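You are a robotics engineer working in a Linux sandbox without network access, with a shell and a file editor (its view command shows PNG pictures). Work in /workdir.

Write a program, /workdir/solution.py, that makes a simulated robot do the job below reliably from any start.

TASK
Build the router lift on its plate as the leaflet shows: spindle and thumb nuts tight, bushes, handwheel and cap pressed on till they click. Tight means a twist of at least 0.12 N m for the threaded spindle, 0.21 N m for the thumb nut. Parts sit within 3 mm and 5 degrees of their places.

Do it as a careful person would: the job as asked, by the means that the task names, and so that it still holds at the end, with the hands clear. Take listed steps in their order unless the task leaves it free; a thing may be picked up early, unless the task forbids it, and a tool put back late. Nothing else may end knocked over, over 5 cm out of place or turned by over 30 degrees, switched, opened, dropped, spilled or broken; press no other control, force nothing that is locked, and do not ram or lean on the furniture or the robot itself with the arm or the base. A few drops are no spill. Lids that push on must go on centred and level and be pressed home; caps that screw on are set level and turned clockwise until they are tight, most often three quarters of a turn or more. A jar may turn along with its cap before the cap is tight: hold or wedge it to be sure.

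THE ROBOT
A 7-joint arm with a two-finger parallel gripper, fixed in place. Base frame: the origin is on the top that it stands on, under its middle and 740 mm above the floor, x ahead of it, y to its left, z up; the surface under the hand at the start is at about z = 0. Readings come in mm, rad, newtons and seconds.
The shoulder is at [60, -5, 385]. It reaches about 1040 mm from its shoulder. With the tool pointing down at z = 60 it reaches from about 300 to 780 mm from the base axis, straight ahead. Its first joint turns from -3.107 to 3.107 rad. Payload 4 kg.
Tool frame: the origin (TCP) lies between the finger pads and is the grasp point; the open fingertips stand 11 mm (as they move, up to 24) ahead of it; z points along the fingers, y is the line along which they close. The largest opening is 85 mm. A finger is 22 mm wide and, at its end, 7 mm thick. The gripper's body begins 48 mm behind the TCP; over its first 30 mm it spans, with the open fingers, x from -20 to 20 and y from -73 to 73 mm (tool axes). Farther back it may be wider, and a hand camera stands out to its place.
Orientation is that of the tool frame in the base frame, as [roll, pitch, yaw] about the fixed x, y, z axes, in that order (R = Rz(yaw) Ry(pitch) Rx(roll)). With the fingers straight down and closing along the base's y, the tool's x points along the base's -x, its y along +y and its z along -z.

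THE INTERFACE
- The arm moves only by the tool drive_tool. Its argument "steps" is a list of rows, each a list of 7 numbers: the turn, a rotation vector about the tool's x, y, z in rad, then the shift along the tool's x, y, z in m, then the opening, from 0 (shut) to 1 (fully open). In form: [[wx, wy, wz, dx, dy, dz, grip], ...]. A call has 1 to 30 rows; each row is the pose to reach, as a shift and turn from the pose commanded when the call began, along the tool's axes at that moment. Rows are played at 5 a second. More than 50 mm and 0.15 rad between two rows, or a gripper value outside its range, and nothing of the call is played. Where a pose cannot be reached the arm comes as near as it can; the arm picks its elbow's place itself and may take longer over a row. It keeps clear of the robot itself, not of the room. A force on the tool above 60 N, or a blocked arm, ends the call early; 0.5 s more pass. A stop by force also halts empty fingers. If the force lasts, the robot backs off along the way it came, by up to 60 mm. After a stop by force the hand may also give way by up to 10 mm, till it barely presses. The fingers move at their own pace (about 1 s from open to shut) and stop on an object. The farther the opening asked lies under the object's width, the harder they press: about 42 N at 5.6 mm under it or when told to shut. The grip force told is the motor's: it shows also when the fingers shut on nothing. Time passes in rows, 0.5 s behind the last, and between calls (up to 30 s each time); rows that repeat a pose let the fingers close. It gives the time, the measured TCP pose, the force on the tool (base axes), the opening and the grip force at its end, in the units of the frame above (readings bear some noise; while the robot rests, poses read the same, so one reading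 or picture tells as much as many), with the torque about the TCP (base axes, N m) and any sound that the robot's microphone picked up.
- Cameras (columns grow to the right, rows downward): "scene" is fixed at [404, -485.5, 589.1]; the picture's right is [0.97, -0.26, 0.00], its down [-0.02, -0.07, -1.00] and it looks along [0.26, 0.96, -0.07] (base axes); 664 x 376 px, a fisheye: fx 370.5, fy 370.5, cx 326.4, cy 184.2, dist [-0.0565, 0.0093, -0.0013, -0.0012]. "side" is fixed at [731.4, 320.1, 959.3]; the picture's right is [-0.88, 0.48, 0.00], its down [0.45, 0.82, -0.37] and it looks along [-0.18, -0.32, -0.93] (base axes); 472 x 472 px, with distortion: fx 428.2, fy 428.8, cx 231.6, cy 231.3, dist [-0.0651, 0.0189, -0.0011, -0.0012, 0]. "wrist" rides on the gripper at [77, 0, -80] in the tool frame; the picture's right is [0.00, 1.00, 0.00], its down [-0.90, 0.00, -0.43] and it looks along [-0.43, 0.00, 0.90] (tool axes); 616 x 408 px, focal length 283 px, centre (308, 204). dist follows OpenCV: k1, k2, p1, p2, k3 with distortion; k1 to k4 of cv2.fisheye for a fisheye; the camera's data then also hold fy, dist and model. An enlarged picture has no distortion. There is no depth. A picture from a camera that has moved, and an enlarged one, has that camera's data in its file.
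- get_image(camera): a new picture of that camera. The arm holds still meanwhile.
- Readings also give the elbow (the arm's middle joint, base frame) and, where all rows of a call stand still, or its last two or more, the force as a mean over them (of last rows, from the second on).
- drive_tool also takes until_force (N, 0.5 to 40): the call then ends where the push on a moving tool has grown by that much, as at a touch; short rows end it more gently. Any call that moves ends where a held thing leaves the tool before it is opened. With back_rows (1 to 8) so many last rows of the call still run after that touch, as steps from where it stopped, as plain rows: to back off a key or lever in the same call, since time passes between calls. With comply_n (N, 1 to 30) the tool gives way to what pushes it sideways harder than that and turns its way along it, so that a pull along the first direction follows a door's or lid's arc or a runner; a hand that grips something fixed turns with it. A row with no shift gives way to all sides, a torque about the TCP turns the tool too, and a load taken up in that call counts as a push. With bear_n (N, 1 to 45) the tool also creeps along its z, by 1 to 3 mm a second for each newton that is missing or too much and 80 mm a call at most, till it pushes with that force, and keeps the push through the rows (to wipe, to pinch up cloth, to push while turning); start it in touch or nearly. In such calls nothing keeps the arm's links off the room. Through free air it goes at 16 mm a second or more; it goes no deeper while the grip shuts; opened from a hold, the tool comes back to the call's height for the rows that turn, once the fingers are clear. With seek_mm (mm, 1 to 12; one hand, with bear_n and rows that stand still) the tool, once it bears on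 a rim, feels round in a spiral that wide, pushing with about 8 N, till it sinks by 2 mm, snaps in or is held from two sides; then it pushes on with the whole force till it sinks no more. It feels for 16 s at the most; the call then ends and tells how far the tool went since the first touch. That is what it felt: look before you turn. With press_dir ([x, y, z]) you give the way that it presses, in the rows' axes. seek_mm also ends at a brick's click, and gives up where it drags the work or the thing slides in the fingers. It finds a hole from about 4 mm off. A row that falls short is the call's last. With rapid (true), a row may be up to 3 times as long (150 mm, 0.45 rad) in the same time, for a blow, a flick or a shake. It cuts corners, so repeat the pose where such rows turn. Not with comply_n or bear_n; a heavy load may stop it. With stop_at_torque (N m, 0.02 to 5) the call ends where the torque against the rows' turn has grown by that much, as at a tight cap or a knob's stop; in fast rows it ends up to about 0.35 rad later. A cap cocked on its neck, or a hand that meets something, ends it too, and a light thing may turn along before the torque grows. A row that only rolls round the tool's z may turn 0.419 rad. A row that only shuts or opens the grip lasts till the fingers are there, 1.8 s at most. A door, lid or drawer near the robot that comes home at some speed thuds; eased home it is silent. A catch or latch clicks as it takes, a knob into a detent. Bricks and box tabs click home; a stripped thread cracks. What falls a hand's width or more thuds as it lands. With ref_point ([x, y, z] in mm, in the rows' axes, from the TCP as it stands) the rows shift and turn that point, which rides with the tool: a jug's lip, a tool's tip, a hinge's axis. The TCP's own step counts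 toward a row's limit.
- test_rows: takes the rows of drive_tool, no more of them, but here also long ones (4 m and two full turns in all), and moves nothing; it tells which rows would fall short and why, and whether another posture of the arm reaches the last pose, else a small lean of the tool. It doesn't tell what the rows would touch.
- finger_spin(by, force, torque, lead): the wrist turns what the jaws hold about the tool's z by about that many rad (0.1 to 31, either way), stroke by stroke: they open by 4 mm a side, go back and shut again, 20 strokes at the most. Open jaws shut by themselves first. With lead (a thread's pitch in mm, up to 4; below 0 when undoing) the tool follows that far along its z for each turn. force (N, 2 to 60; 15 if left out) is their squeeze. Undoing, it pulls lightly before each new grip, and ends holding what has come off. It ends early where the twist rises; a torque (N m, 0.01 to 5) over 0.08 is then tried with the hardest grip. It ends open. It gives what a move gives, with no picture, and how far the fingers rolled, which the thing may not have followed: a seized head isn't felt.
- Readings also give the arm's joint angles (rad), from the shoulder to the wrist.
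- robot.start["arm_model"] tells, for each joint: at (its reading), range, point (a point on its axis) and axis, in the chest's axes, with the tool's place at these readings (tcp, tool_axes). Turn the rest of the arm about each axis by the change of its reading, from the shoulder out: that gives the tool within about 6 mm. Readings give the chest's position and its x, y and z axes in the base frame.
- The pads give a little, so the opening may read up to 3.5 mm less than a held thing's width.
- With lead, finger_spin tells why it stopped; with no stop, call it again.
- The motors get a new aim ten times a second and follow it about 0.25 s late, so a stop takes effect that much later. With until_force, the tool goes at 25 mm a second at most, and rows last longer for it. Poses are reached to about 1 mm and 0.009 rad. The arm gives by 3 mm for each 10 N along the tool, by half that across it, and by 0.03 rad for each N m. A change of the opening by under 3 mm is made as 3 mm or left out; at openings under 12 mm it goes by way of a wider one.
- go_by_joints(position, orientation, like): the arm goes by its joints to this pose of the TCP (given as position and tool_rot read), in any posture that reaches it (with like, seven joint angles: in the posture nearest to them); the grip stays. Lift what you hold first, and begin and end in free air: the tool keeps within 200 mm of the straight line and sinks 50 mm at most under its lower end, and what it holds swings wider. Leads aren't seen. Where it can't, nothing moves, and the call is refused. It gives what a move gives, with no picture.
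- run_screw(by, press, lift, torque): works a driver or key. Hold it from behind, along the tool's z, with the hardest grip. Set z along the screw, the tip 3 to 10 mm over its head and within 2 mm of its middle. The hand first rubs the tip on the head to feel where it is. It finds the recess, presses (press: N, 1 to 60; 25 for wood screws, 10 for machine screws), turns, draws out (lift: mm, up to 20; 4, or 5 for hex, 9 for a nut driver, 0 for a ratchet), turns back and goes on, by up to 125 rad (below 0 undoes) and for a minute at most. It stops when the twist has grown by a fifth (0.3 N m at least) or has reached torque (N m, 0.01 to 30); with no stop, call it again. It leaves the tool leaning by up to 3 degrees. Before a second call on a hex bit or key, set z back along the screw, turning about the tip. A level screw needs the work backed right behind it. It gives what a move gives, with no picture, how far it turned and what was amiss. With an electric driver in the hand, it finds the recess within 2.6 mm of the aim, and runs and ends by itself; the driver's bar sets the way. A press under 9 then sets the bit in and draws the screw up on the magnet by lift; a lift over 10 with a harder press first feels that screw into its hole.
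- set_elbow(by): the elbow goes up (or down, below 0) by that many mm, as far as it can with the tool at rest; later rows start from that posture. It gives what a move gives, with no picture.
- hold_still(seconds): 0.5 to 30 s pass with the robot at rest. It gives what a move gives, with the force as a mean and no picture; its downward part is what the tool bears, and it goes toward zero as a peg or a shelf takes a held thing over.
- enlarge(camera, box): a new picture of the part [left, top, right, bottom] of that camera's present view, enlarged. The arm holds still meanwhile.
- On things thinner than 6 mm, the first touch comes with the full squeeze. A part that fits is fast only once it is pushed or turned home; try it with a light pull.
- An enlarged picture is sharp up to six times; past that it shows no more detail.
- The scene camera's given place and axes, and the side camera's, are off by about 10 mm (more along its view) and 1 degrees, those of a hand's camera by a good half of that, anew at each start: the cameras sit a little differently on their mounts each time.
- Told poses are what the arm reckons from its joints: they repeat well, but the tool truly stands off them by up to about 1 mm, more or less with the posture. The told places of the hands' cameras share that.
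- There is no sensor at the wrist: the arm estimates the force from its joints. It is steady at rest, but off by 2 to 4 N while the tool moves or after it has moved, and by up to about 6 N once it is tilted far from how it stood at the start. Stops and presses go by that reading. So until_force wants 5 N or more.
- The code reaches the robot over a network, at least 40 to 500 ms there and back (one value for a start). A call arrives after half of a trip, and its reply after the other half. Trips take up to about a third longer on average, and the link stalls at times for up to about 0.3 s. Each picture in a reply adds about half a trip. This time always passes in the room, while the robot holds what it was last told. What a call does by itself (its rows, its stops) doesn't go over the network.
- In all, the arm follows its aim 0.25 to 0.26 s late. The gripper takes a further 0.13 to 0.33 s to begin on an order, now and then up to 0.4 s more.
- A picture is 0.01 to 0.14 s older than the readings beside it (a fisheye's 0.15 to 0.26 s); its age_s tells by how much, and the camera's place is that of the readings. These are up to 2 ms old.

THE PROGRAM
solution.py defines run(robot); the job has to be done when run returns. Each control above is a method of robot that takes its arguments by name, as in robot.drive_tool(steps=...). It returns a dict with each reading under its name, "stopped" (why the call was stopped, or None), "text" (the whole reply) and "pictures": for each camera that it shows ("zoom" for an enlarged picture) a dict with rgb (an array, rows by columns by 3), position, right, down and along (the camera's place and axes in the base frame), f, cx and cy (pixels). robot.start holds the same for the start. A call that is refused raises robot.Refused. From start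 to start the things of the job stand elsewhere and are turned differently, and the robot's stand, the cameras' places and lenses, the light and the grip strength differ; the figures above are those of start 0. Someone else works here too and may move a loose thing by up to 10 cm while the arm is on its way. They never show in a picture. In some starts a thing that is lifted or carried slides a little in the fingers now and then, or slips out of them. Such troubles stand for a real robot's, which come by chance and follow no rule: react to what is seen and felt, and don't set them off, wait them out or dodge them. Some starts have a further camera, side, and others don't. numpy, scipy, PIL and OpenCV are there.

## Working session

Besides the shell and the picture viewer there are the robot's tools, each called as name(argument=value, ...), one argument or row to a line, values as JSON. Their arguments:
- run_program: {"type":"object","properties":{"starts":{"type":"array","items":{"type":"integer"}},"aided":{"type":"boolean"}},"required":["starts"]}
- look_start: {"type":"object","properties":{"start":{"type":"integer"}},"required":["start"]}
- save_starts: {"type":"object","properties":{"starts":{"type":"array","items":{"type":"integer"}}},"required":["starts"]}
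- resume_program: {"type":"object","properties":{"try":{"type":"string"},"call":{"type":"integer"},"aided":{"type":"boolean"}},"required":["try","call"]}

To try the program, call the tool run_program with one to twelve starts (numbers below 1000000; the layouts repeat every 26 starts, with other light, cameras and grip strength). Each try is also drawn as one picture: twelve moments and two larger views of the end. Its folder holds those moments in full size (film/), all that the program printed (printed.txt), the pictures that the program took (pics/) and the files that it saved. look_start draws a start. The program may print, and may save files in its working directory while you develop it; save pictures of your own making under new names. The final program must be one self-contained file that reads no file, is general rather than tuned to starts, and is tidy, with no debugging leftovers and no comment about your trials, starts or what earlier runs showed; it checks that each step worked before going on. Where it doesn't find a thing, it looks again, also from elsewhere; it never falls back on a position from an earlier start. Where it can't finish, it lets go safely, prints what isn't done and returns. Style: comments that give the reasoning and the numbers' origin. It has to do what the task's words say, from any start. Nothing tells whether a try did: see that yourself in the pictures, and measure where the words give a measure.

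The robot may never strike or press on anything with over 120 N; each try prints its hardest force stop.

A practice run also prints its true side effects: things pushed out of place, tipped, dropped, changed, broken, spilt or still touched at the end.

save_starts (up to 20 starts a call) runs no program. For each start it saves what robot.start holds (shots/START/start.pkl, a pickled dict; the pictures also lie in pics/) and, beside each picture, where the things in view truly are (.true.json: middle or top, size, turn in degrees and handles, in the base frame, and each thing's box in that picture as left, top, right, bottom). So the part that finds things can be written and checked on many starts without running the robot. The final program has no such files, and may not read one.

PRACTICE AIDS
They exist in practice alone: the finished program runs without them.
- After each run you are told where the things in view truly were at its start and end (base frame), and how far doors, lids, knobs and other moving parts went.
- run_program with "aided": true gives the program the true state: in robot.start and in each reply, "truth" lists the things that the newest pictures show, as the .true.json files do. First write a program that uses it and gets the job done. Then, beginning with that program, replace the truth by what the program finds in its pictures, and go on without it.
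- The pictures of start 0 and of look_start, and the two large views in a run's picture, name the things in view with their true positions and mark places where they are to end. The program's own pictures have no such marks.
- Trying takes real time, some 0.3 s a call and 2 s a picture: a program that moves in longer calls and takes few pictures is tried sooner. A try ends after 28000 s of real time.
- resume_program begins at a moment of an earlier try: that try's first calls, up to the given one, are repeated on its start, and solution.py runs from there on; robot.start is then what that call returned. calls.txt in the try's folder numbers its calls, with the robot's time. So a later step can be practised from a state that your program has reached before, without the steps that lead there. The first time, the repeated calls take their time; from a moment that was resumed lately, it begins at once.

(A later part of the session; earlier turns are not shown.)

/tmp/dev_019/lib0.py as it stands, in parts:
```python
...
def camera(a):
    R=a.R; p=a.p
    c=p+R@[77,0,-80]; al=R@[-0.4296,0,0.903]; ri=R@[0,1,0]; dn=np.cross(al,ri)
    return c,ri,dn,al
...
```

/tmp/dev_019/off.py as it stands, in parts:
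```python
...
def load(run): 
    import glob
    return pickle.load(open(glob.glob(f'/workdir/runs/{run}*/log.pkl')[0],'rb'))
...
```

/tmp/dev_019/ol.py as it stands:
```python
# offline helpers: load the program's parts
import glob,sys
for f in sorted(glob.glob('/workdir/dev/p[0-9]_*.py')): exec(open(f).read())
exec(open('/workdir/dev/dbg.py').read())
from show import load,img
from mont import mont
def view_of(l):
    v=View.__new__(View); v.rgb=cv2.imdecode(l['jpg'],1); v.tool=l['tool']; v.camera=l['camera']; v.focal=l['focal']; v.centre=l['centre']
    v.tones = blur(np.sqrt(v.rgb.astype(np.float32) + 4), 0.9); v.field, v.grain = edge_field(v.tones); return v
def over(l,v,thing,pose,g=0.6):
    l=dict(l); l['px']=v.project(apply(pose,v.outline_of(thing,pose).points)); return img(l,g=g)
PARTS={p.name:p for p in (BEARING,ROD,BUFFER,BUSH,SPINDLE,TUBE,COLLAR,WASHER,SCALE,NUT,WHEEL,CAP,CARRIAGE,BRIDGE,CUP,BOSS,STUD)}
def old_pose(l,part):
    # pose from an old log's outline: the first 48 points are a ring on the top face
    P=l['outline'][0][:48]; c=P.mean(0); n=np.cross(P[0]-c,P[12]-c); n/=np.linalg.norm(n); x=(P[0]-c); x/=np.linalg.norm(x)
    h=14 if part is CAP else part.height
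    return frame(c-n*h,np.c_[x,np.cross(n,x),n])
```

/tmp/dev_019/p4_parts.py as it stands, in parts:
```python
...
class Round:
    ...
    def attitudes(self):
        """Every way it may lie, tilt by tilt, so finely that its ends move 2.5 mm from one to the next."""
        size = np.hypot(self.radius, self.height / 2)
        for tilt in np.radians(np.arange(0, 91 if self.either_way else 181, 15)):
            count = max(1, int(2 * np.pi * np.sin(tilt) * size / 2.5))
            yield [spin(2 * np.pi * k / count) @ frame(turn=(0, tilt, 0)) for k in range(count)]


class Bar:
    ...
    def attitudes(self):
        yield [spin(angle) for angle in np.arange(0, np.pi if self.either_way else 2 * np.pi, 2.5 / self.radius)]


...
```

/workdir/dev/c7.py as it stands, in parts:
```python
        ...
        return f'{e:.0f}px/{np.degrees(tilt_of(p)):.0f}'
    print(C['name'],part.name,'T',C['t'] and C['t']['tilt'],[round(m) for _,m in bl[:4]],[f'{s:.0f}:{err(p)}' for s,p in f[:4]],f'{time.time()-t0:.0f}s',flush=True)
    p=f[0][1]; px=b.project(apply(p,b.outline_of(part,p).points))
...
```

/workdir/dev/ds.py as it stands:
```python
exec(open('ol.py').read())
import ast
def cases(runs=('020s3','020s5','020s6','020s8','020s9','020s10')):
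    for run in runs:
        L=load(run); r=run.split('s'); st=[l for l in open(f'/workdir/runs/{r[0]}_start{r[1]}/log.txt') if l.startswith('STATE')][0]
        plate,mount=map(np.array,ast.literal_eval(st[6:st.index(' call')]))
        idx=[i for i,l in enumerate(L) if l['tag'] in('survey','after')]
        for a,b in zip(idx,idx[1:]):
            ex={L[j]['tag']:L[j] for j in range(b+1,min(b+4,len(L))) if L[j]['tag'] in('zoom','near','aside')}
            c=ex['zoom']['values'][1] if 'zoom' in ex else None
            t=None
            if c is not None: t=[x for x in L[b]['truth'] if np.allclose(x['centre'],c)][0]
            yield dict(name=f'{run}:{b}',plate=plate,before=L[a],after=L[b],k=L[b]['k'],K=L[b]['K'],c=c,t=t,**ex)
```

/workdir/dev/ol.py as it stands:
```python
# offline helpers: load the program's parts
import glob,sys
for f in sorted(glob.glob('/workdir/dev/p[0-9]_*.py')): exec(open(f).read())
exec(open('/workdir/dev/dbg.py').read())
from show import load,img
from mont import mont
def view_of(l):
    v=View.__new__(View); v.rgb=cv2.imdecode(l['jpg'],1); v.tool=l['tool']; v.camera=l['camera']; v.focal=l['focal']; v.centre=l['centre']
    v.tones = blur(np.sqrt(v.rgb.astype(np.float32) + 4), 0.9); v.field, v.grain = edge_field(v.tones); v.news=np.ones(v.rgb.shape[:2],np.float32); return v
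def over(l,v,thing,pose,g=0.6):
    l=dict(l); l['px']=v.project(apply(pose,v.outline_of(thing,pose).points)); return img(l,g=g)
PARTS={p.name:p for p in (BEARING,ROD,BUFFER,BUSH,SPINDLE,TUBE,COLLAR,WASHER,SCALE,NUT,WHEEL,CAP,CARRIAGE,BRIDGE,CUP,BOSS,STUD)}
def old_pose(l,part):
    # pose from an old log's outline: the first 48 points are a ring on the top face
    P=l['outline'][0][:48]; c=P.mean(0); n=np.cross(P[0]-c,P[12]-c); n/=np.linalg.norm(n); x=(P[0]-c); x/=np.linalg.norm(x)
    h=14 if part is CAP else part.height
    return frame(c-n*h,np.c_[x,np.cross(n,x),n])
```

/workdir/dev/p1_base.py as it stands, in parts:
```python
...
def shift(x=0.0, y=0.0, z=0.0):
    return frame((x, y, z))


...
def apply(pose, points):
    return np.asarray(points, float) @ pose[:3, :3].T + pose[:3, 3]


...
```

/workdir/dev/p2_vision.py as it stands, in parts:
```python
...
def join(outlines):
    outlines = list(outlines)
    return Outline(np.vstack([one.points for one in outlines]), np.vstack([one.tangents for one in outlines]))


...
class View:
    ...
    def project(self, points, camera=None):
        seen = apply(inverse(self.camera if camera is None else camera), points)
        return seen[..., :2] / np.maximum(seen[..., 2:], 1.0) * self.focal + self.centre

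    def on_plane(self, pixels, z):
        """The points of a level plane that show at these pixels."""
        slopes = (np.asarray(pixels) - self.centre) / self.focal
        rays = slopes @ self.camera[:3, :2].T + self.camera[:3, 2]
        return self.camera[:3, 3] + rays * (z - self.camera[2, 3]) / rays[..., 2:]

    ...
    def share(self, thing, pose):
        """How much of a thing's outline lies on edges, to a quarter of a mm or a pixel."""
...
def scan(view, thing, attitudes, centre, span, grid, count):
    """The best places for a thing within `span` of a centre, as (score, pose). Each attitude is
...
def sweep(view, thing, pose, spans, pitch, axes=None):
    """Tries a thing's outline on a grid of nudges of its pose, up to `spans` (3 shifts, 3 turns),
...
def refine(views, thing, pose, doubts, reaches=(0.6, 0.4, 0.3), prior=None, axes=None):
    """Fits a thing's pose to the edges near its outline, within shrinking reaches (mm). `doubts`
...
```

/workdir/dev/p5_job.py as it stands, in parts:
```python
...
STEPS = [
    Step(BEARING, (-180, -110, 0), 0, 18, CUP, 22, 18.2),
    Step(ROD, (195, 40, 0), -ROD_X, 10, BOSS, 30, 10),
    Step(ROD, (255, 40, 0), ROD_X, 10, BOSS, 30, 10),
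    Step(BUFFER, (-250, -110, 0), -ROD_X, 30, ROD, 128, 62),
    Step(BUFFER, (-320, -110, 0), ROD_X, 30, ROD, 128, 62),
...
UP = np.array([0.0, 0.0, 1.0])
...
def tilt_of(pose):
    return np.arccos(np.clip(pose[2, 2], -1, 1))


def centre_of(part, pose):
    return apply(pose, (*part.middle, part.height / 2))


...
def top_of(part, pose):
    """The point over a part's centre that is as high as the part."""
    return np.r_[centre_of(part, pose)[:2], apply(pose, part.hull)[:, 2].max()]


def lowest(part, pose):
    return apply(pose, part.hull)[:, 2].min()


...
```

View /workdir/tmp/m.png

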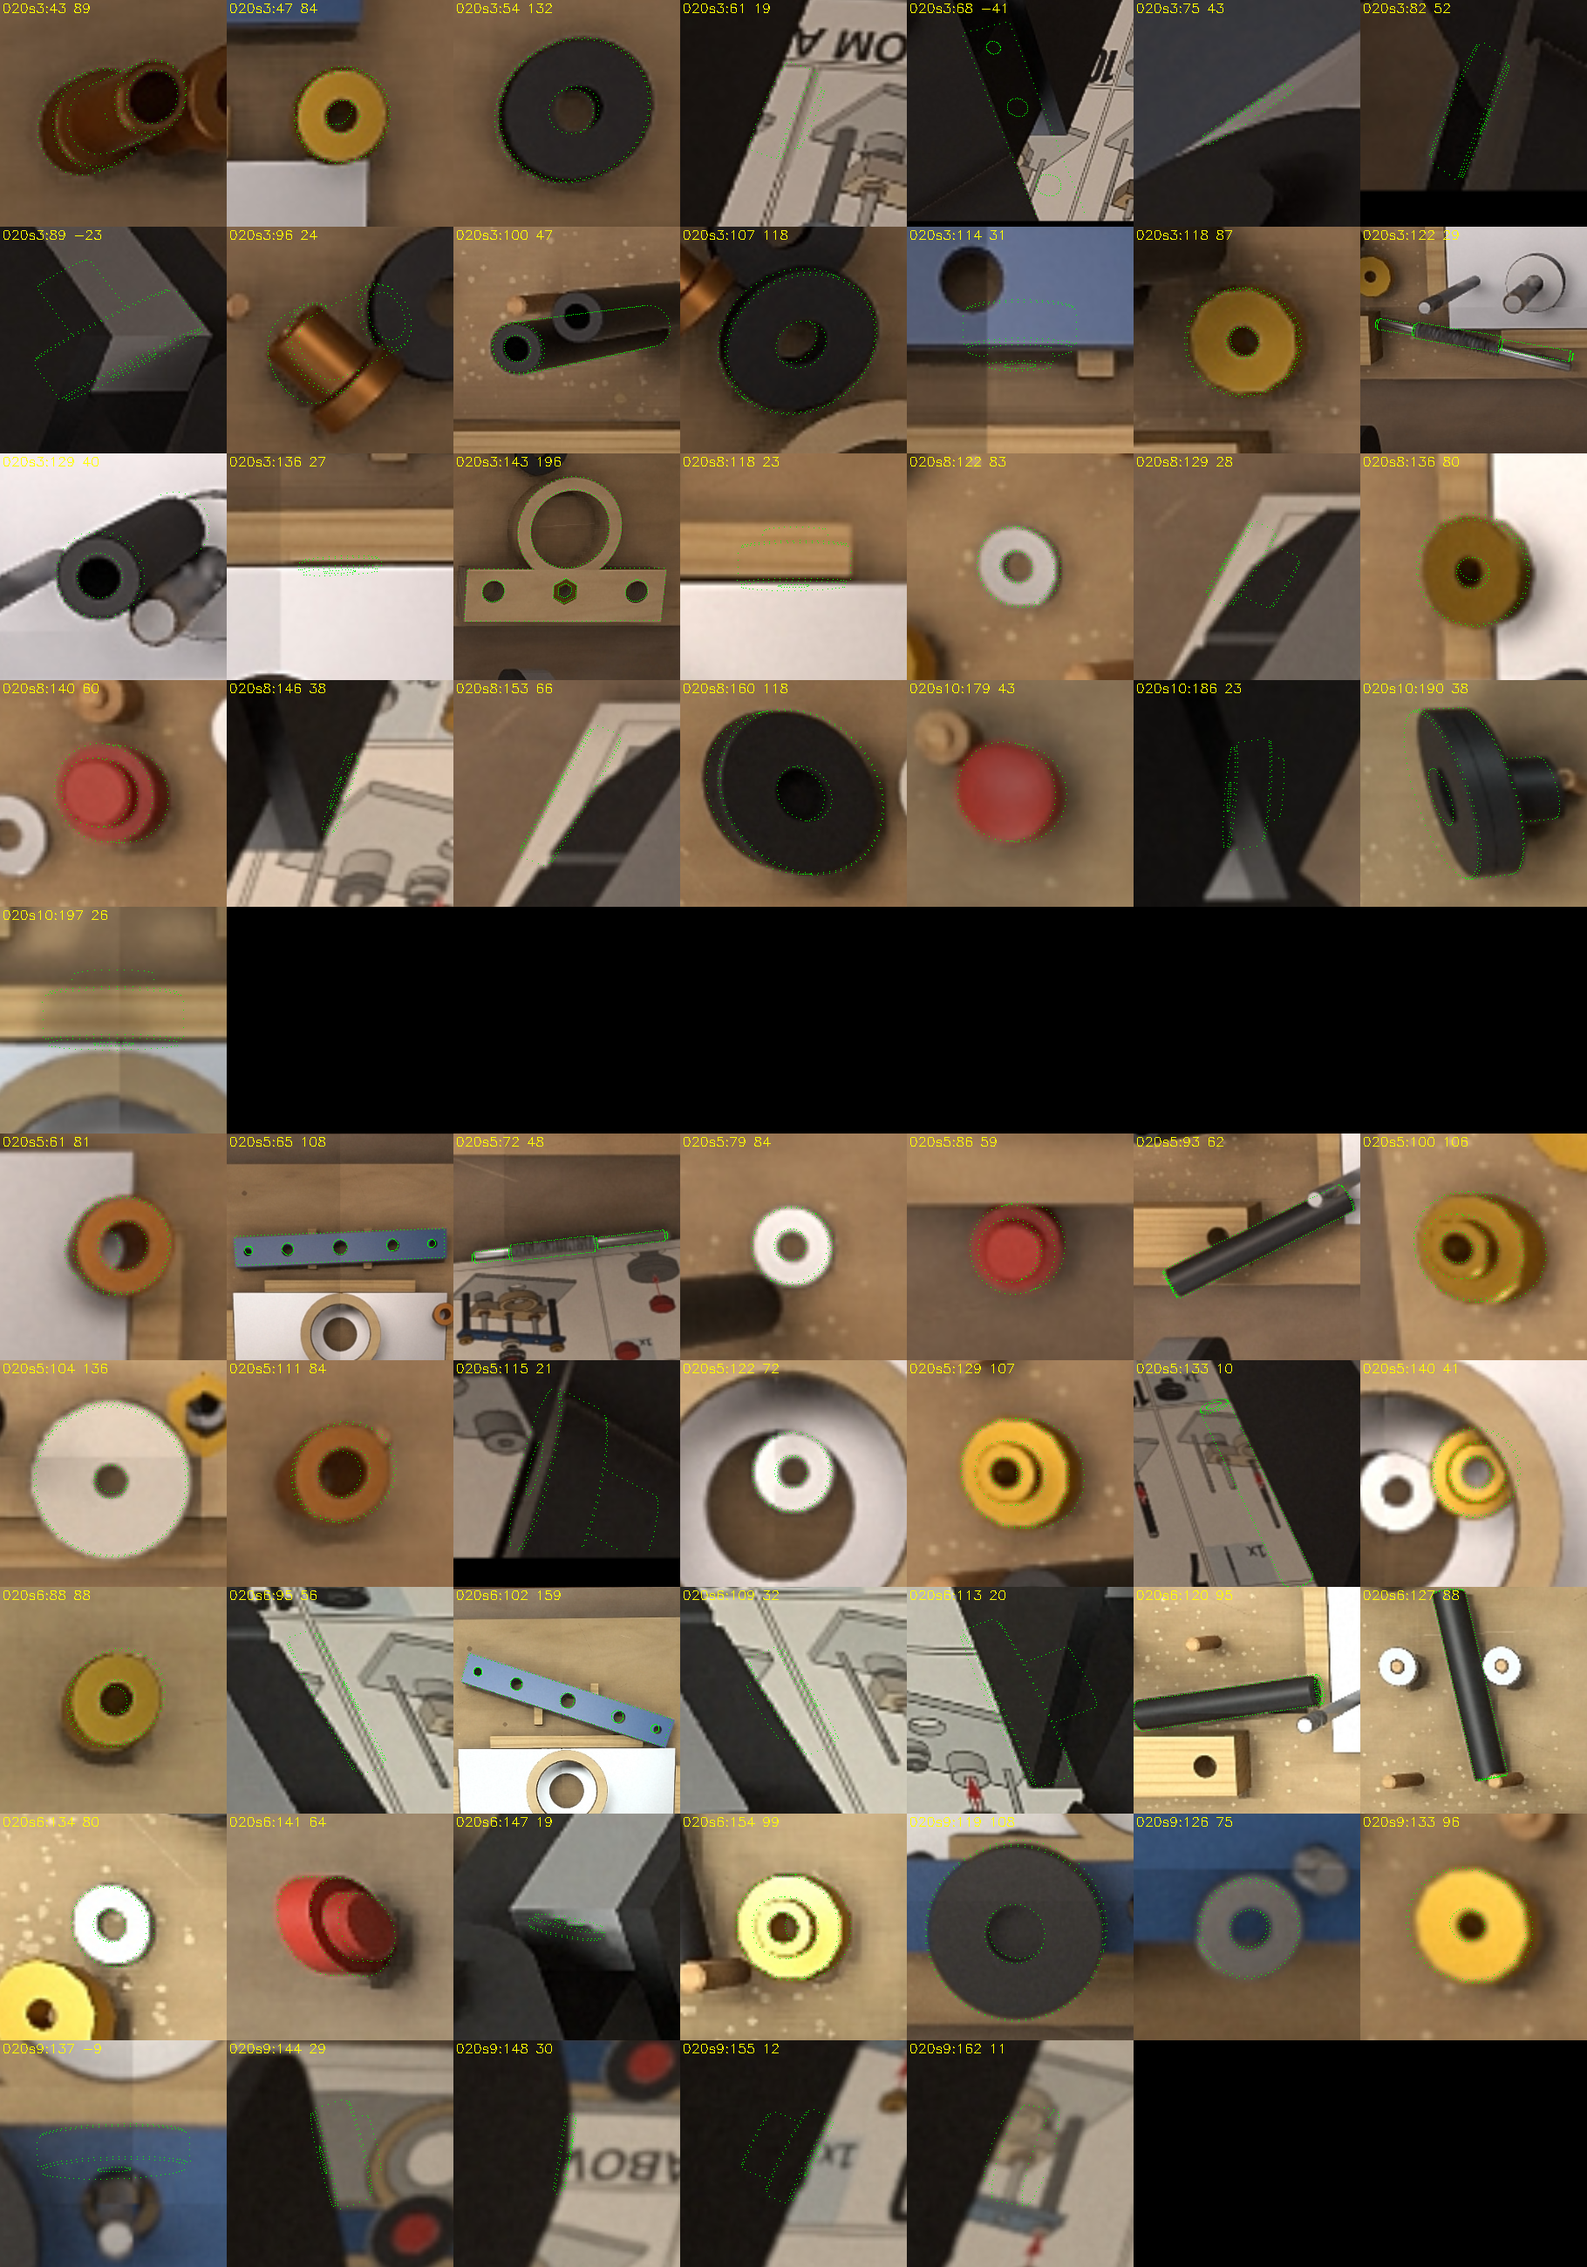

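```bash
cd /workdir/dev; cat > c8.py <<'E'
exec(open('ds.py').read())
import time
R={**pickle.load(open('/workdir/tmp/c7_020s3.pkl','rb')),**pickle.load(open('/workdir/tmp/c7_020s5.pkl','rb'))}
def candidates(view, part, pixel, floor, span):
    found, depth = [], min(part.radius, part.height / 2)
    grid=1.0 if part.radius+part.height<80 else 1.5
    for poses in part.attitudes():
        plane = floor + top_of(part, poses[0])[2] - lowest(part, poses[0]) - depth
        centred = [shift(*(depth * UP - top_of(part, pose))) @ pose for pose in poses]
        found += scan(view, part, centred, view.on_plane(pixel, plane), span, grid, 1)
    return sorted(found, key=first, reverse=True)
def inspect(part,guesses,above,beside,dbg=False):
    centre=centre_of(part,guesses[0])
    guesses=guesses[:3]+[p for _,p in candidates(above,part,above.project(centre[None])[0],lowest(part,guesses[0]),20)[:5]]
    doubts = (4, 4, 15, 0.15, 0.15, 0.15); fits=[]
    for g in guesses:
        axes=shift(*centre_of(part,g))
        p=sweep(above,part,g,(8,8,0,0,0,0.04*(part.radius+part.height>80)),0.6,axes)
        p=refine([above],part,p,doubts,(1.5,1,0.6),axes=axes)
        axes=shift(*centre_of(part,p))
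        ray=np.eye(4); ray[:3,2]=(above.camera[:3,3]-axes[:3,3]); ray[:3,2]/=np.linalg.norm(ray[:3,2])
        p=sweep(beside,part,p,(0,0,25,0.15,0.15,0),0.8,axes)
        p=refine([above,beside],part,p,doubts,(1.5,1,0.6,0.4,0.3),axes=axes)
        fits.append((above.share(part,p)+beside.share(part,p),p))
    return fits
ims=[]
for C in cases(sys.argv[1:]):
    if 'aside' not in C or C['name'] not in R: continue
    t0=time.time(); part=STEPS[C['k']].part; f=R[C['name']]
    cen=lambda p: centre_of(part,p) if not part.is_bar else apply(p,(part.hull.max(0)+part.hull.min(0))/2)
    if np.linalg.norm((cen(f[0][1])-C['c'])[:2])>40: continue
    above,beside=view_of(C['near']),view_of(C['aside'])
    gs=[p for s,p in f if np.linalg.norm((cen(p)-cen(f[0][1]))[:2])<25]
    fits=inspect(part,gs,above,beside)
    s,p=max(fits,key=first)
    print(C['name'],part.name,'T',C['t']['tilt'],f'-> {np.degrees(tilt_of(p)):.0f}',(cen(p)-C['c']).round(1),f'{s:.2f}',' '.join(f'{s:.2f}/{np.degrees(tilt_of(p)):.0f}' for s,p in fits),f'{time.time()-t0:.0f}s',flush=True)
    for l,v in((C['near'],above),(C['aside'],beside)):
        im=cv2.resize(over(l,v,part,p),(308,204),interpolation=cv2.INTER_AREA); cv2.putText(im,C['name'],(2,14),0,0.5,(0,255,255)); ims.append(im)
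while len(ims)%6: ims.append(ims[0]*0)
cv2.imwrite(f'/workdir/tmp/c8_{sys.argv[1]}.png',np.vstack([np.hstack(ims[i:i+6]) for i in range(0,len(ims),6)]))
E
cat > par.sh <<'E'
(OMP_NUM_THREADS=1 python3 $1.py 020s3 020s8 020s10 > /workdir/tmp/a.txt 2>&1 & OMP_NUM_THREADS=1 python3 $1.py 020s5 020s6 020s9 > /workdir/tmp/b.txt 2>&1; wait); cat /workdir/tmp/a.txt /workdir/tmp/b.txt | tr -d "'"; python3 -c "
import cv2,numpy as np;cv2.imwrite('/workdir/tmp/m.png',np.vstack([cv2.imread('/workdir/tmp/$1_020s%d.png'%k) for k in (3,5)]))"
E
bash par.sh c8; grep -h -A1 "^STEP" ../runs/019*/log.txt ../runs/020*/log.txt | grep sight | sed 's/.*sight //; s/ \[.*//' | sort -k1,1 | awk '{v=$NF; $NF=""; if(!($0 in m)||v<m[$0])m[$0]=v} END{for(k in m)printf "%s%s; ",k,m[k]}'
```

```text
020s3:47 brass collar T 0 -> 1 [ 0.1 -0.5 -1.7] 1.43 1.41/1 1.41/1 1.43/1 1.41/1 1.42/1 0.61/155 0.95/21 0.71/178 1s
020s3:54 rubber buffer T 11 -> 11 [-0.7 -0.8 -0.7] 1.47 1.45/11 1.31/15 1.44/11 1.47/11 1.47/11 1.44/11 1.05/16 0.71/37 1s
020s3:100 pillar tube T 0 -> 0 [ 0.  -0.7 -1.4] 1.88 1.88/0 0.30/8 0.95/15 0.33/13 1.87/0 0.32/29 0.28/37 0.21/61 2s
020s3:107 rubber buffer T 19 -> 19 [-0.2 -1.  -1.3] 1.82 1.81/19 1.79/19 0.84/16 1.82/19 1.82/19 0.86/12 0.59/37 0.24/83 1s
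020s3:122 threaded spindle T 84 -> 83 [-2.6 -1.3 -6.2] 0.79 0.79/83 0.71/86 0.78/83 0.75/83 0.74/87 0.65/90 0.43/115 0.43/66 5s
020s3:129 pillar tube T 0 -> 0 [-0.1 -0.9 -1.2] 1.54 1.48/0 0.26/6 0.63/2 1.54/0 0.29/10 0.28/35 0.36/51 0.46/60 3s
020s3:143 carriage T 0 -> 0 [-0.2 -0.9 -1. ] 1.89 1.88/0 1.89/0 1.88/0 1s
020s8:122 pillar washer T 0 -> 1 [ 0.3  0.2 -0.2] 1.57 1.55/1 1.54/1 0.48/56 1.57/1 1.56/1 1.54/1 1.57/1 0.51/58 1s
020s8:140 hub cap T 180 -> 0 [ 0.1 -0.4 -2.5] 1.35 1.31/180 1.30/180 1.31/180 1.30/180 0.86/148 1.28/180 1.35/0 0.93/147 1s
020s8:160 handwheel T 52 -> 52 [ 1.1 -0.2  0.6] 1.23 1.23/52 0.37/20 0.35/21 1.21/52 0.41/143 0.90/128 0.31/6 0.42/31 2s
020s10:179 hub cap T 0 -> 0 [ 0.5 -0.1 -0.1] 1.94 1.92/0 1.92/0 1.92/0 1.92/0 1.15/180 1.94/0 1.92/0 1.93/0 1s
020s10:190 handwheel T 50 -> 50 [ 0.5  0.6 -0.5] 1.58 1.57/50 1.56/50 1.58/50 1.56/50 0.39/150 0.54/28 0.51/26 1.14/130 2s
020s5:65 bridge T 0 -> 0 [ 0.3  0.2 -1.9] 1.61 1.61/0 1.58/0 1.59/0 2s
020s5:72 threaded spindle T 90 -> 90 [-0.9  0.1 -0.3] 0.70 0.67/90 0.39/89 0.41/90 0.70/90 0.69/89 0.50/96 0.40/122 0.31/57 4s
020s5:79 pillar washer T 0 -> 1 [0.5 0.2 0.4] 1.13 1.13/1 0.93/9 0.96/8 0.92/8 0.93/8 0.97/8 0.95/9 0.59/90 1s
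020s5:86 hub cap T 180 -> 178 [ 0.5  0.3 -1.4] 1.35 1.22/177 1.35/178 0.74/136 1.28/179 0.68/146 1.34/178 1.25/4 0.43/35 1s
020s5:93 pillar tube T 76 -> 104 [ 0.3  0.2 -0.7] 1.34 1.10/76 1.34/76 0.93/76 1.34/104 1.34/104 0.55/50 0.52/44 0.46/42 2s
020s5:104 scale ring T 0 -> 1 [ 0.9  0.1 -0. ] 1.31 1.26/1 1.31/1 1.27/1 1.31/1 1.29/1 1.26/1 0.83/16 0.47/93 1s
020s5:122 pillar washer T 0 -> 9 [ 0.3 -0.2 14.6] 0.61 0.56/7 0.61/9 0.61/24 0.51/9 0.60/10 0.59/8 0.61/4 0.36/43 1s
020s5:140 brass collar T 180 -> 179 [ 0.8  1.1 -1.5] 0.77 0.77/179 0.48/166 0.63/15 0.74/179 0.58/170 0.54/27 0.52/37 0.51/8 1s
020s6:88 brass collar T 0 -> 1 [-0.1 -0.3 -1.2] 1.80 1.79/1 1.06/15 1.79/1 1.77/1 0.65/163 1.80/1 1.39/10 1.08/180 1s
020s6:102 bridge T 0 -> 0 [-0.6 -0.2 -1.2] 1.99 1.99/0 1.99/0 1.99/0 1s
020s6:120 pillar tube T 95 -> 95 [ 0.3 -0.2 -0.6] 1.53 1.51/85 1.52/95 0.56/54 1.50/85 1.53/95 0.49/61 0.70/59 0.40/31 2s
020s6:127 pillar tube T 90 -> 90 [ 0.  -0.3 -0.7] 1.64 1.64/90 0.60/90 1.56/90 1.62/90 1.61/90 0.71/77 0.57/60 0.29/9 2s
020s6:134 pillar washer T 180 -> 0 [ 0.4 -0.4 -0.5] 1.75 1.72/0 1.73/0 0.55/56 1.73/0 1.74/0 1.70/0 1.75/0 0.57/53 1s
020s6:141 hub cap T 90 -> 90 [ 0.   0.  -0.8] 1.58 1.58/90 1.23/89 0.85/124 0.92/156 0.92/156 0.90/12 0.93/31 0.98/32 1s
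020s9:119 handwheel T 0 -> 0 [ 0.3 -0.3 -0.5] 1.58 1.53/0 1.55/0 1.58/0 1.55/0 1.50/0 0.68/170 0.66/14 0.52/163 2s
020s9:126 pillar washer T 0 -> 2 [-0.3 -0.3 -0.9] 1.53 1.53/2 1.49/2 1.52/1 1.51/1 1.52/2 1.51/1 0.78/26 0.64/96 1s
pillar tube 0.955; thumb nut 0.826; bush 0.981; hub cap 1.0; brass collar 0.846; pillar washer 0.757; rubber buffer 0.886; handwheel 0.94; carriage 0.873; stud 0.984; thrust bearing 0.802; guide rod 0.906; threaded spindle 0.917; scale ring 0.8; 
```

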